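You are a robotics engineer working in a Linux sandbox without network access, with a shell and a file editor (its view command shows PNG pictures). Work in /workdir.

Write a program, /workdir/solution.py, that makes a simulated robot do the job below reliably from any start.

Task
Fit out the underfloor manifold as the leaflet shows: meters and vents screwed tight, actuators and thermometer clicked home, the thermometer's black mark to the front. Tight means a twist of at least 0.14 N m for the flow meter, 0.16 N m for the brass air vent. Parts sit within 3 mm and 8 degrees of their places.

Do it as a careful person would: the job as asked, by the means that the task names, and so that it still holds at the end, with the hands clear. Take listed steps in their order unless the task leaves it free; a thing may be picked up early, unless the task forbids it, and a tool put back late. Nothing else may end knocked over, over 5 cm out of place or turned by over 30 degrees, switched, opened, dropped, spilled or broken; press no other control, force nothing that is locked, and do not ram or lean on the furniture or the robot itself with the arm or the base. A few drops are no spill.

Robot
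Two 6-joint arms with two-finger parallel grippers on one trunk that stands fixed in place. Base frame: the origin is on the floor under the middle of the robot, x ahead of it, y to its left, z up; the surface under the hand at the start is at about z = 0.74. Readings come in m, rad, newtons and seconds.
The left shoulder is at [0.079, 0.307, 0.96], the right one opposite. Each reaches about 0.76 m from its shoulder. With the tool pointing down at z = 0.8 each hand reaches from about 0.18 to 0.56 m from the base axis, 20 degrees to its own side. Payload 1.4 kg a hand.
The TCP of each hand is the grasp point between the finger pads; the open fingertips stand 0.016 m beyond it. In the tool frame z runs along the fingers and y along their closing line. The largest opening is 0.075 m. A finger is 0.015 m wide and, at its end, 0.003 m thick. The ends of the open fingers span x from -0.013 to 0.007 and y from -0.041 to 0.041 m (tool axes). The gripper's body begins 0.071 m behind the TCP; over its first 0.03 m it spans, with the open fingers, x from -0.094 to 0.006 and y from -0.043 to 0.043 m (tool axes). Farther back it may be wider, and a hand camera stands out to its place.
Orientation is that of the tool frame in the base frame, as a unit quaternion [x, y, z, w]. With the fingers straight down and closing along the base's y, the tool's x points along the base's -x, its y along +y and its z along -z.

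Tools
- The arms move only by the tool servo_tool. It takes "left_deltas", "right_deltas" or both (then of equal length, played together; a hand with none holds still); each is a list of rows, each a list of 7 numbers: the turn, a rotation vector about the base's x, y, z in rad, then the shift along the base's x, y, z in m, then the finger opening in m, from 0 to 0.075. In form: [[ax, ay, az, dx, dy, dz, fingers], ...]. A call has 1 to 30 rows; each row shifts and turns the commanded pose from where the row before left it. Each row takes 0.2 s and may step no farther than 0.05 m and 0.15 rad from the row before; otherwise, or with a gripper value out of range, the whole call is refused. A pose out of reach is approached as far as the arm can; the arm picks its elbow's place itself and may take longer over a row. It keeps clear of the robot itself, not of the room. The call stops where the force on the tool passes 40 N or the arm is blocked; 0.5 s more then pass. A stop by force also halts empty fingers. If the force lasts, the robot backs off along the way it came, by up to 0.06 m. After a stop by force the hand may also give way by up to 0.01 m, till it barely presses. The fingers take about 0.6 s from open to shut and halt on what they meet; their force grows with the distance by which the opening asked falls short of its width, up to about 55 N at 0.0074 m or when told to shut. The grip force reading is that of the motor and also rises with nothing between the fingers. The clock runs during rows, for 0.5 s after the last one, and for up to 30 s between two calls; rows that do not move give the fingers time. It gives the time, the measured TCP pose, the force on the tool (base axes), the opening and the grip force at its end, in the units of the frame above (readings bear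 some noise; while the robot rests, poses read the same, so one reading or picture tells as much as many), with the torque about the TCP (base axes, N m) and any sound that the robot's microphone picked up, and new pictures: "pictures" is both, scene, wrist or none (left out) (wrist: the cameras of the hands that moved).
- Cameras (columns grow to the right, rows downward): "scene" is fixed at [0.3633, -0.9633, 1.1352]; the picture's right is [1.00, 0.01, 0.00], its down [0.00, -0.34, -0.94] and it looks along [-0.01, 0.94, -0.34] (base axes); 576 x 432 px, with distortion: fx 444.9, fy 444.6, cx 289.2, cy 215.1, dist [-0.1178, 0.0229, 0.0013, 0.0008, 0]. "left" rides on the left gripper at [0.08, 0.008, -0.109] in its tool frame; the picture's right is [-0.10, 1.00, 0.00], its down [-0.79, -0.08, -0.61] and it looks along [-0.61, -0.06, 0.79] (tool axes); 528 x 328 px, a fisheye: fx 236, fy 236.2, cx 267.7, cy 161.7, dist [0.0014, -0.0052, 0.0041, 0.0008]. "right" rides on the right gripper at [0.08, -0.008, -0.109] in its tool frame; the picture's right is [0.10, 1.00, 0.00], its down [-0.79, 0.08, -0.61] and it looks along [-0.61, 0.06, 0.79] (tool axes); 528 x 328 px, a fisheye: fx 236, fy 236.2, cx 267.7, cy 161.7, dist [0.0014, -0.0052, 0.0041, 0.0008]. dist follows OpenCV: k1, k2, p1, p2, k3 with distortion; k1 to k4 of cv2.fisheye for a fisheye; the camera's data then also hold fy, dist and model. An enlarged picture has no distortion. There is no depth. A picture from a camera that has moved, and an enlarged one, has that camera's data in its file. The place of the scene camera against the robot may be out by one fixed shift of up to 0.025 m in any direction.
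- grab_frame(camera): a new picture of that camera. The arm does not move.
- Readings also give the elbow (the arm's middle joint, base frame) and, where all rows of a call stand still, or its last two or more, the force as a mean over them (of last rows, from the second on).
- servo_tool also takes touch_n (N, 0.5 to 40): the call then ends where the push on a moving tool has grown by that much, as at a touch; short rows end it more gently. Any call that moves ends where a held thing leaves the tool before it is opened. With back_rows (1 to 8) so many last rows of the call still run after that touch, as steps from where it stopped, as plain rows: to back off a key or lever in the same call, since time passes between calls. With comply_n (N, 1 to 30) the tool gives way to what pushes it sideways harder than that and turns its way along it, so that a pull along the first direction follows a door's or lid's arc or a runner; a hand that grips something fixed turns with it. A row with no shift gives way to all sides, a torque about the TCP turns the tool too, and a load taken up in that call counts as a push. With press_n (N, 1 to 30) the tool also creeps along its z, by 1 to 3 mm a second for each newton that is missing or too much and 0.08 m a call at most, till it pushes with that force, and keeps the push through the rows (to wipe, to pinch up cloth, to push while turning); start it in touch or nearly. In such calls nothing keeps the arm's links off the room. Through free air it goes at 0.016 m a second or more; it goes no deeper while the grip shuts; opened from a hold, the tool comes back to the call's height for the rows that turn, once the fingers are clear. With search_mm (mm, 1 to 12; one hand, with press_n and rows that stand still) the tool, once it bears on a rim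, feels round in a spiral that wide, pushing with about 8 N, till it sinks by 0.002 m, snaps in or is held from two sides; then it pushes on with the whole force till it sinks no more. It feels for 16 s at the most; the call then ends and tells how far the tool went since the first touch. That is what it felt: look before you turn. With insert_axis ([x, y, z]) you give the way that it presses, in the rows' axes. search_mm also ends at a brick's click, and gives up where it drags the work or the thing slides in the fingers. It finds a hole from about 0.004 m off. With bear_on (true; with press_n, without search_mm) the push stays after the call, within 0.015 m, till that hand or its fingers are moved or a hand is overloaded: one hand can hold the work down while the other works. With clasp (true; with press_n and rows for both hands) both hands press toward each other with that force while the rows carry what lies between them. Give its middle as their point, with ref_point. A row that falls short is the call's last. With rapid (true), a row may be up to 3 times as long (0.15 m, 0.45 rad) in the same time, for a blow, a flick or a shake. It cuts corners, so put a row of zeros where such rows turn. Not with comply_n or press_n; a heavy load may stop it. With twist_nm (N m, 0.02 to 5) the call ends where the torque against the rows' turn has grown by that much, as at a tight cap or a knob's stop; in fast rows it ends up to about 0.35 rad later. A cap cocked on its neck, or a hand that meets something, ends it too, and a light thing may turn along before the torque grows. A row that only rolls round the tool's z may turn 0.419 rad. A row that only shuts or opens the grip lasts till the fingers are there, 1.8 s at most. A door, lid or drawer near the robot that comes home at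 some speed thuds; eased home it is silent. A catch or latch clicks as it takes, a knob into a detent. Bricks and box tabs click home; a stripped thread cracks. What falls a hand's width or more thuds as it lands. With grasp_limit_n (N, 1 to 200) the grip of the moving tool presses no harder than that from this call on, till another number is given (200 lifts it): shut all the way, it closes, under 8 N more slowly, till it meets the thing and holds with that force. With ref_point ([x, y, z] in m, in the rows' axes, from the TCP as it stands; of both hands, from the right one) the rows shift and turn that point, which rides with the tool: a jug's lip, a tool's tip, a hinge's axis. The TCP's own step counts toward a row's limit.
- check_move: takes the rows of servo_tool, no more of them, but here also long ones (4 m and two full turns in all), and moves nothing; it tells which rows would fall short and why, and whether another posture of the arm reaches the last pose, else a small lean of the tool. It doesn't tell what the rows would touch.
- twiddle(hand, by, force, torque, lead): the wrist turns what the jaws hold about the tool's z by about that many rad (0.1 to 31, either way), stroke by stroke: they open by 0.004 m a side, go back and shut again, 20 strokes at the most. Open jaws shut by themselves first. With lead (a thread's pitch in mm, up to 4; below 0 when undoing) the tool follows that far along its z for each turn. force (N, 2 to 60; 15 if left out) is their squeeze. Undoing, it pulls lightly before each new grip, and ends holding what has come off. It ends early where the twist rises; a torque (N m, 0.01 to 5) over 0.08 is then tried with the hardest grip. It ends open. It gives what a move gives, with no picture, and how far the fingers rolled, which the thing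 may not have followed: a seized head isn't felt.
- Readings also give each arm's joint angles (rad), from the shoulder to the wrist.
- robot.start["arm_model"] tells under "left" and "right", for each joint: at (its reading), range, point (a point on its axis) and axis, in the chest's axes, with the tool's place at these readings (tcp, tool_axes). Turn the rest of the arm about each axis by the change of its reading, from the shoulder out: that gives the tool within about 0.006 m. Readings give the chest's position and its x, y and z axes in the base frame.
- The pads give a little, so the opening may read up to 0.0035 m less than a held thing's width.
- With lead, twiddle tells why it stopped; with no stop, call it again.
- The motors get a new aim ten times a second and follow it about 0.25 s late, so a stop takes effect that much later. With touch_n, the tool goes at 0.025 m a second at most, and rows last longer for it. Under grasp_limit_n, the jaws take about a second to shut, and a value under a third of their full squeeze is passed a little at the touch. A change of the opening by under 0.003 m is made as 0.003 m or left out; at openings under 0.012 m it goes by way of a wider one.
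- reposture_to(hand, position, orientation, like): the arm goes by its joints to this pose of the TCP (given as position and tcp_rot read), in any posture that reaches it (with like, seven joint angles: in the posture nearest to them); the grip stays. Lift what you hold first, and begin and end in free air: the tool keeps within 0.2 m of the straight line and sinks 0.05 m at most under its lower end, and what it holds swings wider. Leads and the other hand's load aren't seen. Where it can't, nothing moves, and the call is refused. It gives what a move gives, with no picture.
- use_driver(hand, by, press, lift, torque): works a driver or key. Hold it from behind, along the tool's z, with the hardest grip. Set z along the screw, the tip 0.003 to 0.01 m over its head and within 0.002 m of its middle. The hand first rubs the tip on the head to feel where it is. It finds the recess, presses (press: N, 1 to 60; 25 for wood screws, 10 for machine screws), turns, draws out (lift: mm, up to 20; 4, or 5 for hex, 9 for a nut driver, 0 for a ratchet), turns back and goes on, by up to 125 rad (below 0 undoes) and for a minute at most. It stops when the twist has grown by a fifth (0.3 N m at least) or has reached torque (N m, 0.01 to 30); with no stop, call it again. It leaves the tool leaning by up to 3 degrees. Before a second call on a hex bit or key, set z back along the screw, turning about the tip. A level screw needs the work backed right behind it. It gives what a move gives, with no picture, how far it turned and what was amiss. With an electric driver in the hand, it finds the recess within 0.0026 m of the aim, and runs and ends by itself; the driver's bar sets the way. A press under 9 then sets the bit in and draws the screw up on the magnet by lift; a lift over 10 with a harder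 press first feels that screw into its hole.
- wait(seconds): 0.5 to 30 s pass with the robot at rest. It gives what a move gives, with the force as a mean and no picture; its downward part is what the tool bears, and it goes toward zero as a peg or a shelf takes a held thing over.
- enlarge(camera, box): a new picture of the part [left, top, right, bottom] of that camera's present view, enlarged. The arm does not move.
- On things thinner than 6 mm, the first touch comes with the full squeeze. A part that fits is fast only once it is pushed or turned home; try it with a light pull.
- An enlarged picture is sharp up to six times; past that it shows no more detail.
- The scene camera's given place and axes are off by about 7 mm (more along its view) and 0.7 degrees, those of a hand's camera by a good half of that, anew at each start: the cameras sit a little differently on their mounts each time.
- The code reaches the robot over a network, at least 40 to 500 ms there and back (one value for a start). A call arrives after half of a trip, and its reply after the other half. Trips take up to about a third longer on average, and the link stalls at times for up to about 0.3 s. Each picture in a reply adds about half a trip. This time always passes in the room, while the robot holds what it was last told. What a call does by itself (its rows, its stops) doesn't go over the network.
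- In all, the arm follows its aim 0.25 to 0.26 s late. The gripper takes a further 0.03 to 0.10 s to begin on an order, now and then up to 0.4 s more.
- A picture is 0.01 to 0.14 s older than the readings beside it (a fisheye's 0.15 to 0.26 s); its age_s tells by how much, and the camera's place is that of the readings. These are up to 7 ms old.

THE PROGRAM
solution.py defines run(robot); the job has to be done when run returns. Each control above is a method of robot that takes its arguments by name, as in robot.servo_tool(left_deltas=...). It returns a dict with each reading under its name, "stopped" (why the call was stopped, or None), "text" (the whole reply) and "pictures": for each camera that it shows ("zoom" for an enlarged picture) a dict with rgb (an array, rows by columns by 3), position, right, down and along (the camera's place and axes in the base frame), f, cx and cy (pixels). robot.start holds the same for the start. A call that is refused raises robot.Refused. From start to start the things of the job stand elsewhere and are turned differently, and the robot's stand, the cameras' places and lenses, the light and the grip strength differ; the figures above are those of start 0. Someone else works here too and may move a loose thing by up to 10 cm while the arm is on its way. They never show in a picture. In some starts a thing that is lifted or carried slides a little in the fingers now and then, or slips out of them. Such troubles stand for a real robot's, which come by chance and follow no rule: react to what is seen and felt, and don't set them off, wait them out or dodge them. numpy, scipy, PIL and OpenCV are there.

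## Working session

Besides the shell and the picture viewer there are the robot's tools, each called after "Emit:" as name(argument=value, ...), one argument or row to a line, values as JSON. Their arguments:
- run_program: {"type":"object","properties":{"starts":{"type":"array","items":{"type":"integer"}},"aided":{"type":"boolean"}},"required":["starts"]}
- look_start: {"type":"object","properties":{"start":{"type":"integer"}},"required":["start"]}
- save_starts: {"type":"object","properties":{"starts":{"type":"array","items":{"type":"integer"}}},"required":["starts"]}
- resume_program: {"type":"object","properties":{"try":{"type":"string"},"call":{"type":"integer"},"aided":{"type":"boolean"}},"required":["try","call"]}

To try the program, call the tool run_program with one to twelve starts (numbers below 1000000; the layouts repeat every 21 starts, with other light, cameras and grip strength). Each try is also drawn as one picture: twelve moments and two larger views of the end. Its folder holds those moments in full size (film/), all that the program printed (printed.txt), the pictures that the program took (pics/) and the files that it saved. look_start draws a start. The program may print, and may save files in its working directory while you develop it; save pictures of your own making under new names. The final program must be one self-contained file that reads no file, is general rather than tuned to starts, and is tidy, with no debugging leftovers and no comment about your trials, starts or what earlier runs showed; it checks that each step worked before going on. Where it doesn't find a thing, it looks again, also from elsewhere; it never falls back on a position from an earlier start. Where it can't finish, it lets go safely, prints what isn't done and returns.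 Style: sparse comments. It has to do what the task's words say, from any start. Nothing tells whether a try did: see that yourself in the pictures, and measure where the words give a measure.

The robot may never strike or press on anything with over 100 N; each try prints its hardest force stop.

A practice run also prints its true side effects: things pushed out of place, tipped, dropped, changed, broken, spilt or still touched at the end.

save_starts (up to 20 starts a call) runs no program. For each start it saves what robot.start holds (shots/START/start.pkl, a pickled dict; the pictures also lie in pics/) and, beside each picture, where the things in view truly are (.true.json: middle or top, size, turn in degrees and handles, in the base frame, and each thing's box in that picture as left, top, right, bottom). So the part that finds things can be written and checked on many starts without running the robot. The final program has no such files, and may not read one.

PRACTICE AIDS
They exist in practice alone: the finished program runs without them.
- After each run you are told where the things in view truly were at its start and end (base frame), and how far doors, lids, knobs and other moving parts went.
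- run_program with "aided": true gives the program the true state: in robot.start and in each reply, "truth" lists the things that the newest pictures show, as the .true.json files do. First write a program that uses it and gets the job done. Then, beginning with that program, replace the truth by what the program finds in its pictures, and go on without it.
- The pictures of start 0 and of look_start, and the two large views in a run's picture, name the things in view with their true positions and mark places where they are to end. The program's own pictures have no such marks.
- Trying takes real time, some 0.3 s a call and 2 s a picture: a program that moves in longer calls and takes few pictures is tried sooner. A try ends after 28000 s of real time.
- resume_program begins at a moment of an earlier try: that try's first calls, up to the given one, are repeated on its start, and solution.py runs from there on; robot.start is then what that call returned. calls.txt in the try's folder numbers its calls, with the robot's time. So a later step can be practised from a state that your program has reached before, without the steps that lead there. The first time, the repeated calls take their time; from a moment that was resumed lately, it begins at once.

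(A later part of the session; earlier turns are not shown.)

```bash
cd /workdir && ls && wc -l src/*.py && diff -rq src src_v4; cat src/50_arm.py
```

```text
__pycache__
dev
ds
pics
runs
shots
solution.py
src
src_v0
src_v1
src_v2
src_v3
src_v4
start0
   150 src/10_geometry.py
   338 src/20_shapes.py
   230 src/30_vision.py
   127 src/35_finding.py
   125 src/40_calibration.py
   103 src/45_bench.py
   218 src/50_arm.py
   208 src/60_worker.py
   273 src/65_planner.py
   552 src/70_fitter.py
  2324 total


# ---------------------------------------------------------------- one arm

class Trouble(Exception):
    """A step did not go as planned."""


class Arm:
    """Moves and looks in true coordinates, as far as the calibration knows them."""

    LASH = np.array([0.0006, 0, 0, 0, 0.0013, 0.0012])
    WIDE, GAP_SCALE = 0.075, 1.043

    def __init__(self, robot, name, calibration):
        self.robot, self.name, self.calibration = robot, name, calibration
        self.side = 1 if name == "left" else -1
        self.base = np.array([0.06, 0.3 * self.side, 0.96])
        self.lash, self.q, self.opening = np.zeros(6), None, self.WIDE
        self.held, self.grip, self.clicks = None, None, 0
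        self.read(robot.start)
        self.aim = self.reading
        self.lens = robot.start["pictures"][name]
        self.mount = inv(self.reading) @ camera_pose(self.lens)
        self.cast = colour_cast(self.lens, self.reading, self.gap)

    def call(self, name, **arguments):
        try:
            reply = getattr(self.robot, name)(**arguments)
        except self.robot.Refused as refusal:
            raise Trouble(f"the robot refused: {refusal}")
        self.clicks += bool(re.search("heard:.*(snap|click)", reply["text"]))
        return reply

    def read(self, reply):
        angles = reply[self.name + "_joint angles"]
        q = np.array([-self.side * angles[0], angles[1], angles[3], angles[4],
                      self.side * (angles[5] - np.pi / 2), -self.side * angles[6]])
        if self.q is not None:
            change = np.where(np.abs(q - self.q) > 0.0015, q - self.q, 0)
            self.lash = np.clip(self.lash - change, -self.LASH, self.LASH)
            self.calibration.forget_play(self.name, change)
        self.q, self.reply = q, reply
        self.reading = pose(reply[self.name + "_position"], forward(self.base, q)[0][:3, :3])
        self.gap = reply[self.name + "_finger_gap"] * self.GAP_SCALE
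        mean = self.name + "_mean force"
        self.force = np.array(reply[mean if mean in reply["text"] else self.name + "_contact_force"])
        self.torque = np.array(reply[self.name + "_torque"])
        self.locate()

    def locate(self):
        self.tool = self.calibration.error(self) @ self.reading
        if self.held:
            self.held.pose = self.tool @ self.grip

    @property
    def camera(self):
        return self.tool @ self.calibration.mount(self)

    def as_read(self, targets):
        return forward(self.base, self.calibration.joints(self, targets)[0])[0]

    def room(self, targets):
        return self.calibration.joints(self, targets)[1]

    def aloft(self, T, height, spare=4 * MM):
        """The nearest pose in reach that is over T at this height or more, leaning out and drawn in as needed."""
        out = unit((T[:3, 3] - self.base) * (1, 1, 0))
        lean, pull = grid(np.linspace(0, 1.1, 20) ** 2, np.linspace(0, 0.55, 16) ** 2).T
        poses = pose([*T[:2, 3], max(height, T[2, 3])] - np.outer(pull, out), about(np.cross(out, Z), lean) @ T[:3, :3])
        return poses[np.argmin(lean + 8 * pull + 10 * (self.room(poses) < spare))]

    def sweep(self, corners):
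        """Poses along the way through the corners that is straight for the joints, slower toward its ends."""
        q = inverse(self.base, np.array(corners))[0]
        poses = forward(self.base, np.vstack([np.linspace(a, b, 60) for a, b in zip(q, q[1:])]))[0]
        turns = norm(unrot(poses[1:, :3, :3] @ poses[:-1, :3, :3].swapaxes(1, 2)))
        rows = np.cumsum(np.maximum(norm(np.diff(poses[:, :3, 3], axis=0)) / 0.036, turns / 0.13))
        count = int(rows[-1]) + 2
        speeds = np.minimum(1, 0.5 * np.minimum(np.arange(1, count + 1), np.arange(count, 0, -1)))
        return poses[1:][np.searchsorted(rows, np.cumsum(speeds) / speeds.sum() * rows[-1] - 1e-9)]

    def send(self, rows, **options):
        for first in range(0, len(rows), 30):
            chunk = [[*map(float, row), float(self.opening)] for row in rows[first:first + 30]]
            self.read(self.call("servo_tool", **{self.name + "_deltas": chunk}, **options))
            for row in chunk:
                self.aim = nudged(self.aim, np.array(row[:6]))
            halted = self.reply["stopped"] or "out of reach" in self.reply["text"]
            if halted:
                self.aim = self.reading
                if self.held:
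                    self.read(self.call("wait", seconds=1))
            if self.held and self.gap < 5 * MM:
                raise Trouble(f"the {self.held.shape.name} slipped out of the fingers")
            if halted:
                return False
        return True

    def stride(self, twist, rows):
        rows = max(rows, int(max(norm(twist[:3]) / 0.148, norm(twist[3:]) / 0.048)) + 1)
        return self.send([twist / rows] * rows)

    def follow(self, targets, rest=0, **options):
        rows, aim = [], self.aim
        for target in self.as_read(np.array(targets)):
            for step in line(aim, target, 0.048, 0.148):
                rows.append(twist_between(aim, step))
                aim = step
        return self.send(rows + [np.zeros(6)] * rest, **options)

    @property
    def goal(self):
        return self.calibration.error(self) @ self.aim

    def move(self, target, step=0.02, **options):
        return self.follow(line(self.goal, target, step), **options)

    def feel(self, target, step, lead=6 * MM, way=-Z, until=lambda: False):
        """Goes along `way` to the target in even steps, steering by where the tool or the foot of its load really is.

        It gives up where the command has run ahead of the tool by `lead`, or by a little more while nothing is felt,
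        and returns the distance that is left.
        """
        point = self.grip[:3, 3] if self.held else PINCH
        for _ in range(50):
            off, turn = carry(target, point) - carry(self.tool, point), twist_between(self.tool, target)[:3]
            left, ahead = off @ way, (self.aim - self.reading)[:3, 3] @ way
            if left < 0.15 * step or ahead > lead + 2.5 * MM * (self.force @ way > -4) or until():
                break
            turn *= 0.6 * max(0, 1 - 0.7 * DEG / (norm(turn) + 1e-9))
            shift = 0.6 * (off - left * way) + way * min(left + 0.1 * step, step) - np.cross(turn, self.tool[:3, :3] @ point)
            if not self.stride(np.r_[turn, shift], 2):
                break
        return (carry(target, point) - carry(self.tool, point)) @ way

    def set_gap(self, opening, **options):
        self.opening = float(np.clip(opening, 0, self.WIDE))
        self.send([np.zeros(6)] * 2, **options)

    def grasp(self, width, force):
        opening = self.opening
        self.set_gap(0, grasp_limit_n=force)
        if abs(self.gap - width) > 3.5 * MM:
            self.set_gap(opening)
            raise Trouble("the fingers did not close on the part as expected")

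    def hold(self, part):
        """Notes the part as held, squared up between the fingers."""
        grip = inv(self.tool) @ part.pose
        endwise = abs(grip[1, 2]) > 0.7
        grip = swung(grip, np.cross(grip[:3, 2], unit(grip[:3, 2] * (Y if endwise else 1 - Y))), PINCH)
        if part.shape in (COLLAR, RING) and grip[:3, 2] @ attitude(0, 25 * DEG)[2] < 0:
            grip = grip @ swung(np.eye(4), np.pi * X, part.shape.middle)
        if not endwise and part.shape is not THERMOMETER:
            grip[:3, 0], grip[:3, 1] = np.cross(Y, grip[:3, 2]), Y
        self.held, self.grip, part.holder = part, shifted(grip, -Y * carry(grip, part.shape.middle)), self
        self.locate()

    def release(self, play=8 * MM):
        if self.held:
            self.held.holder, self.held = None, None
        self.set_gap((self.gap + play) / self.GAP_SCALE)

    def relax(self):
        """Takes the command back to where the tool is, so that it no longer presses."""
        self.stride(twist_between(self.aim, self.reading), 3)

    def rise(self, height):
        """Lifts the tool to this height, leaning no more than its reach requires."""
        start = self.goal
        if start[2, 3] < height:
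            self.follow([self.aloft(start, z, 2 * MM) for z in np.linspace(start[2, 3], height, int((height - start[2, 3]) / 0.012) + 2)[1:]])

    @property
    def cloud(self):
        hand = hand_cloud(max(self.gap, self.opening * self.GAP_SCALE))
        return np.r_[hand, carry(self.grip, self.held.shape.edges[::3, :3])] if self.held else hand

    @property
    def berth(self):
        turned = about(Z, self.side * 60 * DEG)
        return pose(self.base + turned @ (0.3, 0, 0.07), turned @ attitude(0, 15 * DEG))

    def lookouts(self):
        swing, out, up, lean, turn = grid(np.arange(-70, 50, 19) * DEG * self.side, np.arange(0.22, 0.6, 0.08), (0.03, 0.13),
                                          np.arange(0, 50, 15) * DEG, span(50, 50) * DEG).T
        poses = pose(self.base + np.c_[out * np.cos(swing), out * np.sin(swing), up], attitude(swing + turn, lean))
        return poses[(self.room(poses) > 0.012) & (poses[:, 0, 3] > 0.24)]

    def picture(self, take, masked=True):
        """Pictures are older than their readings, so one taken while the arm still creeps is taken again."""
        for _ in range(3):
            data, before = take(), self.reading
            self.reading = camera_pose(data) @ inv(self.mount)
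            creep = twist_between(before, self.reading)
            if norm(creep[3:]) < 0.25 * MM and norm(creep[:3]) < 0.1 * DEG:
                break
        self.calibration.forget_play(self.name, np.full(6, 0.02))
        self.locate()
        picture = Picture(data, self.camera, self.cast)
        if masked:
            picture.mask_hand(self.tool, self.gap, 0.6 * MM + 2 * self.calibration.finger_doubt(self))
        return picture

    def restate(self, picture):
        picture.camera, picture.jaws = self.camera, (inv(self.tool), picture.jaws[1])

    def look(self):
        return self.picture(lambda: self.call("grab_frame", camera=self.name)["pictures"][self.name])

    def zoom(self, point, radius, masked=True):
        """An enlarged picture of a ball round the point."""
        whole = Picture(self.lens, self.camera)
        half = np.clip(whole.f[0] * radius / norm(point - whole.eye), 36, 120)
        pixel = np.clip(whole.project(point), half, whole.size - half)
        box = [int(v) for v in (*(pixel - half), *(pixel + half))]
        return self.picture(lambda: self.call("enlarge", camera=self.name, box=box)["pictures"]["zoom"], masked)
```

```bash
cd /workdir && cat src/70_fitter.py
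```

```text
# ---------------------------------------------------------------- handling parts

class Handler(Worker):
    GRIP = 25

    def __init__(self, robot):
        super().__init__(robot)
        self.planner = Planner(self.bench, self.arms)

    def confirm(self, arm, part):
        """Looks at the part and its surroundings from close by."""
        picture = arm.look()
        self.track(arm, picture)
        if part.holder and part.holder is self.bench.rack:
            self.see_rack(arm, picture)
        self.take_stock(arm, picture, 0.2)
        if part not in self.bench.parts:
            raise Trouble(f"the {part.shape.name} has moved")
        picture = arm.zoom(part.middle, 0.055)
        if self.observe(arm, part, picture):
            if part.keyed:
                self.read_dial(part, picture)
        elif picture.sees(part.middle + circle(part.shape.radius, 12), [b for b in self.bench.bodies if b is not part]).mean() > 0.5:
            self.bench.parts.remove(part)
            raise Trouble(f"the {part.shape.name} is not where it was")

    def read_dial(self, part, picture):
        """Finds how the thermometer is turned, by its coloured arcs and then by its mark."""
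        if part.pose[:3, 2] @ unit(picture.eye - carry(part.pose, Z * part.shape.height)) < 0.1:
            return
        others = [body for body in self.bench.bodies if body is not part]
        trials = [fit(Body(part.shape, where), [picture], others, leeway((0, 0, 8), (0.2,) * 3, where[:3, :3]), widths=(5, 3, 1.6, 1))
                  for where in dial_turns(part, picture, others, 1)[:5]]
        part.pose = max(trials, key=lambda trial: trial.score).pose

    def pick(self, arm, part, onward):
        planner = self.planner
        for _ in range(3):
            source, before = planner.source(part), part.pose
            costs, tools, widths = planner.options(arm, part, source)
            best = np.argmin(costs + onward)
            if np.isinf(costs[best] + onward[best]):
                break
            arm.opening = min(arm.WIDE, widths[best] + 0.03)
            self.travel(arm, arm.aloft(tools[best], part.middle[2] + part.shape.size + 0.035))
            self.confirm(arm, part)
            tool, gap = part.pose @ inv(before) @ tools[best], widths[best] + PLAY
            if norm((part.pose - before)[:3, 3]) < 0.02 and planner.awkwardness(arm, tool[None], gap, source.lift, part) < costs[best] + 1.5:
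                return self.take(arm, part, tool, widths[best])
        raise Trouble(f"the {part.shape.name} is hard to get at")

    def reach(self, arm, tool, gap, height):
        """Brings the open fingers straight down to the pose from this much higher."""
        arm.opening = min(arm.WIDE, gap / arm.GAP_SCALE)
        self.travel(arm, arm.aloft(tool, tool[2, 3] + height, 2 * MM))
        arm.feel(shifted(tool, 4 * MM * Z), 0.01, 8 * MM)
        if arm.feel(tool, 4 * MM) > 2.5 * MM:
            raise Trouble("the fingers met something on their way down")

    def take(self, arm, part, tool, width):
        loose = not part.holder and part.middle[2] < TABLE + 0.06
        self.reach(arm, tool, width + PLAY, 0.04)
        arm.grasp(width, self.GRIP)
        arm.hold(part)
        if loose and (shift := self.planner.way_out(arm)).any():
            arm.move(shifted(arm.goal, shift + 5 * MM * Z), 5 * MM)
        arm.rise(arm.tool[2, 3] + 0.04)
        if not self.see_grip(arm, arm.zoom(part.middle, 0.05)):
            raise Trouble(f"the {part.shape.name} is askew in the fingers")

    def see_grip(self, arm, picture, within=np.pi):
        """Measures how the part sits in the fingers, where it may have slid or swung round."""
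        part, axes = arm.held, arm.tool[:3, :3]
        others = [body for body in self.bench.bodies if body is not part]
        result = search(part, [picture], others, leeway((0.7, 3, 0.7), (2, 0.5, 2), axes))
        for angle in np.arange(12) * 30 * DEG if result.score < 0.46 else ():
            trial = Body(part.shape, swung(part.pose, angle * axes[:, 1], carry(arm.tool, PINCH)))
            trial = search(trial, [picture], others, leeway((4, 12, 4), (5, 1.5, 5), axes))
            if trial.score > result.score + (0.06 if angle else 0.02):
                result = trial
        if result.score < 0.35:
            return False
        swing, part.pose = np.arccos(np.clip(part.pose[:3, 2] @ result.pose[:3, 2], -1, 1)), result.pose
        if part.shape is THERMOMETER:
            self.read_dial(part, picture)
        arm.grip = inv(arm.tool) @ part.pose
        if swing > within:
            raise Trouble(f"the {part.shape.name} has slid in the fingers")
        return True

    def put_down(self, arm, tool):
        bench, part, planned = self.bench, arm.held, tool @ arm.grip
        self.travel(arm, arm.aloft(tool, tool[2, 3] + 0.03))
        picture = arm.look()
        self.track(arm, picture)
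        self.take_stock(arm, picture, 0.15)
        if bench.elbow_room(bench.floor(part.middle[None]), [part]) < 0.03:
            raise Trouble("something has been put on the free spot")
        self.see_grip(arm, arm.zoom(part.middle, 0.05), 8 * DEG)
        held = tool @ arm.grip
        tool = shifted(swung(tool, np.cross(held[:3, 2], planned[:3, 2]), held[:3, 3]), (planned - held)[:3, 3])
        arm.feel(shifted(tool, 4 * MM * Z), 0.01, 8 * MM)
        arm.feel(tool, 3 * MM, 5 * MM)
        arm.release(PLAY)
        if part.pose[2, 2] > 0.85:
            part.pose = pose(bench.floor(part.pose[None, :3, 3])[0])
        else:
            side = min(part.shape.tilts[1:], key=lambda tilt: abs(np.cos(tilt) - part.pose[2, 2]))
            part.pose = bench.lay(part, part.middle + Z, side if part.pose[2, 2] > -0.85 else np.pi)
            bench.upset.add(part.shape)
        arm.rise(arm.tool[2, 3] + 0.05)
        self.confirm(arm, part)

    def coax(self, part):
        """Slides the part with the shut fingers while it lies too far off or too hemmed in for a good grip."""
        for _ in range(3):
            arm, tools = self.planner.nudge(part)
            if not arm:
                return
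            before, arm.opening = part.middle, 0
            self.travel(arm, arm.aloft(tools[0], tools[0, 2, 3] + 0.045, 2 * MM))
            self.confirm(arm, part)
            if norm(part.middle - before) > 5 * MM:
                continue
            tools = shifted(tools, part.middle - before)
            arm.feel(shifted(tools[0], 0.012 * Z), 0.01, 8 * MM)
            arm.feel(tools[0], 3 * MM, 5 * MM)
            arm.follow(np.vstack([line(a, b, 4 * MM) for a, b in zip(tools, tools[1:])]))
            part.pose = shifted(part.pose, (carry(tools[-1], TIP) - carry(tools[0], TIP)) * (1, 1, 0))
            arm.rise(arm.tool[2, 3] + 0.045)
            self.confirm(arm, part)

    def fetch(self, part, goals):
        """Gets the part into a hand, by way of stop-overs if need be, in a grip that suits one of the goals."""
        for _ in range(5):
            if part.holder in self.arms:
                arm, places = part.holder, goals + self.planner.refuges(part.holder)
            else:
                part.mishaps += 1
                self.coax(part)
                arm, onward, places = self.planner.route(part, goals)
                self.pick(arm, part, onward)
                part.mishaps = 0
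            place, tool = self.planner.destination(arm, places)
            if place in goals:
                return arm, tool
            self.put_down(arm, tool)
        raise Trouble(f"the {part.shape.name} could not be turned the right way up")

    def unload(self):
        for arm in self.arms:
            if arm.held:
                self.put_down(arm, self.planner.destination(arm, self.planner.refuges(arm))[1])

    def set_aside(self, part, shunned=()):
        self.put_down(*self.fetch(part, self.planner.stands(part, self.planner.spots(part, shunned))))


# ---------------------------------------------------------------- the job

@dataclass(eq=False)
class Seat:
    """A part's place on the manifold; entry and rest are the heights over it where the part first engages and where it sits loose."""
    shape: Shape
    home: np.ndarray
    entry: float
    rest: float
    part: Body = None
    done: bool = False


def leaflet():
    steps = [(METER, [(x, 48, 102) for x in LOOPS], 8, 5), (VENT, [(146.1, -48, 77), (146.1, 48, 102)], 8, 5),
             (COLLAR, [(x, 48, 126) for x in LOOPS], 42, 0), (THERMOMETER, [(-138, 48, 102.7)], 17.3, 5),
             (RING, [(x, -48, 83) for x in LOOPS], 20.5, 0), (ACTUATOR, [(x, -48, 100.2) for x in LOOPS], 3, 1)]
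    return [Seat(shape, np.array(home) * MM, entry * MM, rest * MM) for shape, homes, entry, rest in steps for home in homes]


class Fitter(Handler):
    ATTEMPTS = 16
    HANDY = np.array([0.425, 0.05, TABLE])
    RUN_DOWN = {METER: 40, VENT: 23}  # grips that slip before a thread can strip
    TIGHT = 0.33, 0.27, 0.23  # twists to reach with each new grip; they include 0.05 N m of the wrist's friction
    RIM = MANIFOLD.edges[np.isclose(MANIFOLD.edges[:, 2], 18 * MM), :3]

    def __init__(self, robot):
        super().__init__(robot)
        self.seats, self.troubled = leaflet(), False

    def look_round(self):
        for arm in self.arms:
            self.find_manifold(arm)
            self.scan(arm, self.half(arm), 4)
        if not self.bench.rack:
            self.survey(10)
        if not self.bench.rack:
            raise Trouble("the rack is not to be seen")

    def can_slide(self, shift):
        """Whether table and rack allow the manifold this shift."""
        bench, rim = self.bench, carry(self.bench.manifold.pose, self.RIM)
        way = np.vstack(rim + np.linspace(0, shift, 8)[:, None])
        return (shift[0] <= 0 and bench.rack.distance(way, 1).min() >= min(0.03, bench.rack.distance(rim, 1).min())
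                and np.percentile(bench.inland(rim + shift), 15) > -0.02)

    def handy_shift(self):
        """The shift that brings the manifold within easy reach of both arms."""
        shifts = grid(span(0.22, 0.01), span(0.1, 0.01), [0])
        strain = (norm((self.bench.manifold.pose[:3, 3] + shifts - self.HANDY) * (1, 0.55, 0)) / 0.03) ** 2
        shifts = shifts[np.argsort(strain + 12 * norm(shifts) + 0.8 * shifts.any(1))]
        return next(shift for shift in shifts if not shift.any() or self.can_slide(shift))

    def obstacles(self, shift):
        """The loose parts that the sliding manifold would meet, and the room that it sweeps."""
        bench = self.bench
        swept = [Body(MANIFOLD, shifted(bench.manifold.pose, s)) for s in np.linspace(0, shift, 4)]
        return [part for part in bench.loose if any(body.covers(part.middle, part.shape.radius + 0.02) for body in swept[1:])
                and swept[-1].distance(part.middle[None], 0) < swept[0].distance(part.middle[None], 0) - MM], swept

    def slide(self, remaining):
        """Clears the way and slides the manifold until no shift remains."""
        self.unload()
        for _ in range(20):
            shift = remaining()
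            if norm(shift) < 0.02:
                return
            in_way, swept = self.obstacles(shift)
            if in_way:
                self.set_aside(self.easiest(in_way), swept)
            else:
                self.pull(shift)

    def draw_near(self):
        self.slide(self.handy_shift)

    def accessible(self, part):
        return self.planner.ease(part) < 12 or self.planner.nudge(part)[0]

    def blocker(self, part):
        """Another part that keeps the hands away from this one."""
        bench, everything = self.bench, self.bench.parts
        near = [p for p in everything if p.holder in (None, bench.rack) and 0 < norm(p.middle - part.middle) < 0.25]
        near.sort(key=lambda p: norm(p.middle - part.middle) + 0.1 * bool(p.holder))
        for count, neighbour in enumerate(near[:4], 1):
            bench.parts = [p for p in everything if p not in near[:count]]
            free = self.accessible(part)
            bench.parts = everything
            if free:
                return neighbour

    def way_round(self, part):
        """The least shift of the manifold that lets a hand get at the part."""
        bench, home = self.bench, self.bench.manifold.pose
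        shifts = [shift for shift in grid((0, -0.04, -0.08), span(0.24, 0.06), [0]) if shift.any() and self.can_slide(shift)]
        for shift in sorted(shifts, key=lambda shift: norm(shift) + 0.03 * len(self.obstacles(shift)[0])):
            if part not in self.obstacles(shift)[0]:
                bench.move(bench.manifold, shifted(home, shift - 0.015 * unit(shift)))
                free = self.accessible(part)
                bench.move(bench.manifold, home)
                if free:
                    return shift
        return np.zeros(3)

    def make_way(self, part):
        manifold = self.bench.manifold
        if neighbour := self.blocker(part):
            self.set_aside(neighbour, [Body(block_shape(-200, 200, -150, 150, -50, 50), pose(part.middle))])
        elif manifold.covers(part.middle, 0.2) and not manifold.covers(part.middle):
            target = manifold.pose[:3, 3] + self.way_round(part)
            self.slide(lambda: target - manifold.pose[:3, 3])

    def pull(self, shift):
        """Slides the manifold by the valve that best keeps it square to the robot, or by what has been fitted on that."""
        where, valves = self.bench.manifold.pose, np.array([(x, -48, 97) for x in LOOPS]) * MM
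        turns = np.cross(valves @ where[:3, :3].T, shift)[:, 2] / 0.025
        point, width, part = carry(where, valves[np.argmin(np.abs(turns) + 0.5 * np.abs(wrap(heading(where[:3, 1]) + turns)))]), 20.7 * MM, None
        for seat in self.seats:
            if seat.done and norm((seat.part.middle - point)[:2]) < 0.01:
                part, width, point = seat.part, 2 * seat.shape.radius, carry(seat.part.pose, Z * seat.shape.holds[-1])
        arm, tool = self.planner.handle(point, width + PLAY, shift, part)
        arm.opening = width + 0.03
        self.travel(arm, arm.aloft(tool, tool[2, 3] + 0.05))
        self.orient(arm)
        tool = self.bench.manifold.pose @ inv(where) @ tool
        self.reach(arm, tool, width + PLAY, 0.035)
        arm.grasp(width, 45)
        arm.feel(shifted(tool, shift), 0.012, 0.1, unit(shift), until=lambda: norm(arm.force) > 32)
        arm.relax()
        self.calibration.move_manifold(shifted(self.bench.manifold.pose, (arm.tool - tool)[:3, 3]), 0.004, 0.1)
        self.bench.move(self.bench.manifold, self.calibration.manifold)
        arm.release(0.02)
        arm.rise(arm.tool[2, 3] + 0.09)
        self.orient(arm)

    def gather(self):
        """Brings out what lies behind the manifold while that is still low."""
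        self.unload()
        manifold = self.bench.manifold
        for arm in self.arms:
            if self.missing():
                self.scan(arm, carry(manifold.pose, grid(span(0.24, 0.03), np.arange(0.11, 0.36, 0.03), [0.01])), 3)
        self.survey(6)
        rear = Body(block_shape(-235, 235, -200, 200, 0, 1), manifold.pose @ pose((0, 0.26, 0)))
        while behind := [part for part in self.bench.loose if rear.covers(part.middle)]:
            self.set_aside(self.easiest(behind), [rear])

    def easiest(self, parts, goal=None):
        planner = self.planner
        onward = planner.costs(parts[0], goal) if goal else 0
        starts = [planner.costs(part, planner.source(part)) for part in parts]
        return parts[np.argmin([min((start + onward).min(), start.min() + 15, 40) + 4 * part.mishaps - 3 * part.middle[1]
                                for part, start in zip(parts, starts)])]

    def place(self, seat, part):
        return Place(self.bench.manifold.pose @ pose(seat.home) @ SPINS[:1 if part.keyed else None], seat.entry + 0.016, True)

    def over(self, arm, seat, height):
        """The tool's pose that holds its part upright at this height over the seat."""
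        held, home = arm.held.pose, self.bench.manifold.pose @ pose(seat.home + Z * height)
        if seat.shape is THERMOMETER and abs(self.twist(arm.held)) < 20 * DEG:
            return home @ inv(arm.grip)
        return shifted(swung(arm.tool, np.cross(held[:3, 2], Z), held[:3, 3]), (home - held)[:3, 3])

    def twist(self, part):
        return heading((inv(self.bench.manifold.pose) @ part.pose)[:3, 0])

    def offset(self, seat, part):
        return carry(inv(self.bench.manifold.pose), part.pose[:3, 3]) - seat.home

    def sight(self, arm, seat):
        """One picture of the seat and the held part, so that the arm's errors drop out between them."""
        picture = arm.zoom(carry(self.bench.manifold.pose, seat.home + Z * (0.008 + seat.entry / 2)), 0.075)
        if not self.track(arm, picture):
            self.orient(arm)
            arm.restate(picture)
        if not self.see_grip(arm, picture, 8 * DEG):
            raise Trouble(f"the {seat.shape.name} is askew in the fingers")

    def centred(self, arm, seat):
        """A look that the calibration does not keep: a hand that bears on something is bent more than it reads."""
        calibration = self.calibration
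        kept = calibration.state.copy(), calibration.covariance
        self.sight(arm, seat)
        off = self.offset(seat, arm.held)
        calibration.state, calibration.covariance = kept
        self.bench.move(self.bench.manifold, calibration.manifold)
        arm.locate()
        return norm(off[:2]) < 2 * MM and off[2] < seat.rest + 1.5 * MM

    def insert(self, arm, seat, tool):
        part, step = arm.held, 2.5 * MM
        slack = (6 if part.shape in (COLLAR, RING) else 1.5) * MM  # a sleeve slides down the last bit by itself
        self.travel(arm, arm.aloft(tool, tool[2, 3] + seat.entry + 0.022))
        for probe in np.r_[np.zeros((3, 3)), circle(1.2 * MM, 4), circle(2.2 * MM, 6)]:
            self.sight(arm, seat)
            arm.move(nudged(arm.goal, twist_between(arm.tool, self.over(arm, seat, seat.entry + 0.016))), 0.008)
            arm.feel(shifted(self.over(arm, seat, seat.entry + 7 * MM), probe), 3 * MM)
            self.sight(arm, seat)
            target = shifted(self.over(arm, seat, seat.rest), probe)
            if arm.feel(shifted(target, Z * max(0, seat.entry - seat.rest - 6 * MM)), step) < 1.5 * MM:
                arm.feel(target, 4 * MM)
            if self.offset(seat, part)[2] < seat.rest + slack and (seat.entry > 5 * MM or self.centred(arm, seat)):
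                arm.release()
                seat.part = part
                return arm.rise(arm.tool[2, 3] + 0.04)
            arm.relax()
        raise Trouble(f"the {part.shape.name} does not go in")

    def inspect(self, arm, seat, height=0):
        """Checks that the part stands square in its seat, no higher than this over its home."""
        bench, part = self.bench, seat.part
        part.holder, picture = None, arm.zoom(part.middle, 0.075)
        if not self.track(arm, picture):
            self.orient(arm)
            arm.restate(picture)
        part.pose = bench.manifold.pose @ pose(seat.home + Z * height, about(Z, self.twist(part)))
        result = search(part, [picture], bench.bodies, leeway((2, 2, 0), (1, 1, 3)))
        if result.score < 0.4:
            seat.part = None
            bench.parts.remove(part)
            raise Trouble(f"the {part.shape.name} has not stayed in its seat")
        part.pose = result.pose
        if part.keyed:
            self.read_dial(part, picture)
        off, slack = self.offset(seat, part), max(2.5 * MM, (seat.entry - height) / 2 if height else 0)
        square = part.pose[2, 2] > np.cos(6 * DEG) and not (part.keyed and abs(self.twist(part)) > 5 * DEG)
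        if not (square and -3 * MM < off[2] < height + slack and norm(off[:2]) < 3 * MM):
            seat.part = None
            raise Trouble(f"the {part.shape.name} does not sit right")
        part.pose = bench.manifold.pose @ pose(seat.home + Z * np.clip(off[2], 0, height), about(Z, self.twist(part)))
        part.attach(bench.manifold)

    def screw(self, seat):
        """Turns the part down stroke by stroke, bearing on it until the thread has taken."""
        part = seat.part
        arm, stroke = self.planner.stroke(part)
        width, at, turned, wanted = 2 * part.shape.radius, len(stroke) // 2, 0, iter(self.TIGHT)
        stroke, arm.opening = shifted(stroke, -part.pose[:3, 3]), width + 0.02

        def tools():
            return shifted(stroke, part.pose[:3, 3] - Z * min(self.offset(seat, part)[2], seat.rest * turned / 18))

        self.travel(arm, arm.aloft(tools()[at], tools()[at, 2, 3] + 0.05))
        self.orient(arm)
        self.inspect(arm, seat, seat.rest)
        self.reach(arm, tools()[at], width + PLAY, 0.04)
        while turned < 38:
            arm.follow(tools()[at::-1])
            arm.grasp(width, self.RUN_DOWN[part.shape])
            for chunk in np.array_split(np.arange(1, len(stroke) - 1), max(1, len(stroke) // 7)):
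                arm.follow(shifted(tools()[chunk], -3.5 * MM * Z * (turned < 4)))
                at, turned = chunk[-1], turned + len(chunk) * TURN_STEP
                if arm.torque[2] > 0.15:
                    break
            if arm.torque[2] > 0.15 and self.tighten(arm, tools()[at + 1]) > next(wanted, self.TIGHT[-1]):
                arm.release(PLAY)
                arm.relax()
                arm.rise(arm.tool[2, 3] + 0.05)
                return self.inspect(arm, seat)
            arm.release(0.8 * PLAY)
        raise Trouble(f"the {part.shape.name} does not come tight")

    def tighten(self, arm, end):
        """Turns on by degrees with the hardest grip, and returns the twist that was kept up."""
        arm.set_gap(0, grasp_limit_n=200)
        twists = [arm.torque[2]]
        for tool in line(arm.goal, end, 0.01, DEG):
            if min(twists[-2:]) > self.TIGHT[0]:
                return min(twists[-2:])
            arm.follow([tool])
            twists.append(arm.torque[2])
        return np.median(twists[-5:])

    def clicked(self):
        return any(arm.clicks for arm in self.arms)

    def press(self, seat):
        """Pushes on the part's top with the fingertips until it clicks."""
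        part = seat.part
        arm, tool = self.planner.handle(carry(part.pose, Z * (part.shape.height + 9 * MM)), 8 * MM, part=part)
        arm.opening = 0.06
        self.travel(arm, shifted(tool, 0.025 * Z))
        self.orient(arm)
        self.inspect(arm, seat, seat.rest)
        tool = shifted(tool, carry(part.pose, Z * part.shape.height) - carry(tool, TIP + 5 * MM * X))
        arm.set_gap(8 * MM)
        arm.move(shifted(tool, 0.016 * Z))
        arm.feel(tool, 5 * MM)
        arm.feel(shifted(tool, -0.015 * Z), 2 * MM, 0.05, until=lambda: self.clicked() or arm.force[2] > 35)
        arm.relax()
        arm.opening = 0.06
        arm.rise(arm.tool[2, 3] + 0.03)
        self.inspect(arm, seat, 0 if self.clicked() else seat.rest)
        if not self.clicked():
            raise Trouble(f"the {part.shape.name} has not clicked")

    def spare(self, shape):
        """The parts of this kind that are still to be fitted; where none is known, it looks for them."""
        def known():
            return [part for part in self.bench.of(shape) if all(part is not seat.part for seat in self.seats)]

        if all(part.mishaps > 2 for part in known()):
            self.survey(8, [shape])
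        if not known():
            self.bench.upset.add(shape)
            raise Trouble(f"no {shape.name} is to be found")
        return [part for part in known() if part.holder in self.arms] or known()

    def fit_out(self, seat):
        if not seat.part:
            parts = self.spare(seat.shape)
            parts = [part for part in parts if norm(self.offset(seat, part)) < seat.entry + 0.012] or parts
            part = self.easiest(parts, self.place(seat, parts[0]))
            if part.holder not in self.arms:
                self.unload()
            if part.mishaps and not part.holder and not self.accessible(part):
                self.make_way(part)
            arm, tool = self.fetch(part, [self.place(seat, part)])
            for each in self.arms:
                each.clicks = 0
            self.insert(arm, seat, tool)
            self.inspect(arm, seat, seat.rest)
        if seat.shape in (METER, VENT):
            self.screw(seat)
        if seat.shape in (THERMOMETER, ACTUATOR) and not self.clicked():
            self.press(seat)
        seat.done = True

    def back_off(self):
        arm, bench = self.active, self.bench
        if arm.held and arm.gap < 5 * MM:
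            bench.upset.add(arm.held.shape)
            bench.parts.remove(arm.held)
            arm.held = None
        if not arm.held and arm.opening == 0:
            arm.release(PLAY)
        arm.relax()
        arm.rise(min(arm.tool[2, 3] + 0.06, TABLE + 0.25))

    def look_again(self):
        arm, bench = self.active, self.bench
        spot = arm.tool[:3, 3] * (1, 1, 0) + Z * TABLE
        if self.disoriented:
            self.find_manifold(arm)
        if arm.held and not self.see_grip(arm, arm.zoom(arm.held.middle, 0.05)):
            bench.upset.add(arm.held.shape)
            self.unload()
        if bench.manifold and self.missing():
            self.scan(arm, spot + grid(span(0.15, 0.03), span(0.15, 0.03), [0.01]), 3)

    def persist(self, step, *arguments):
        """Tries the step until it works. After trouble, it first gets the hand clear and looks at how things stand."""
        self.planner.failures = []
        for attempt in range(self.ATTEMPTS):
            try:
                if self.troubled:
                    self.back_off()
                if attempt:
                    self.look_again()
                step(*arguments)
                self.troubled = False
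                break
            except (Trouble, ValueError, IndexError) as trouble:
                print(f"Setback: {trouble}.")
                self.troubled = True
                self.planner.failures.append(self.active.tool)
        return not self.troubled

    def work(self):
        if self.persist(self.look_round):
            self.persist(self.draw_near)
            self.persist(self.gather)
            for seat in self.seats:
                if norm(self.handy_shift()) > 0.06:
                    self.persist(self.draw_near)
                if not self.persist(self.fit_out, seat):
                    break

    def withdraw(self):
        self.unload()
        for arm in self.arms:
            self.park(arm)


def run(robot):
    fitter = Fitter(robot)
    fitter.work()
    fitter.persist(fitter.withdraw)
    left = [seat.shape.name for seat in fitter.seats if not seat.done]
    print("Not done: " + ", ".join(left) + "." if left else "The manifold is fitted out.")
```

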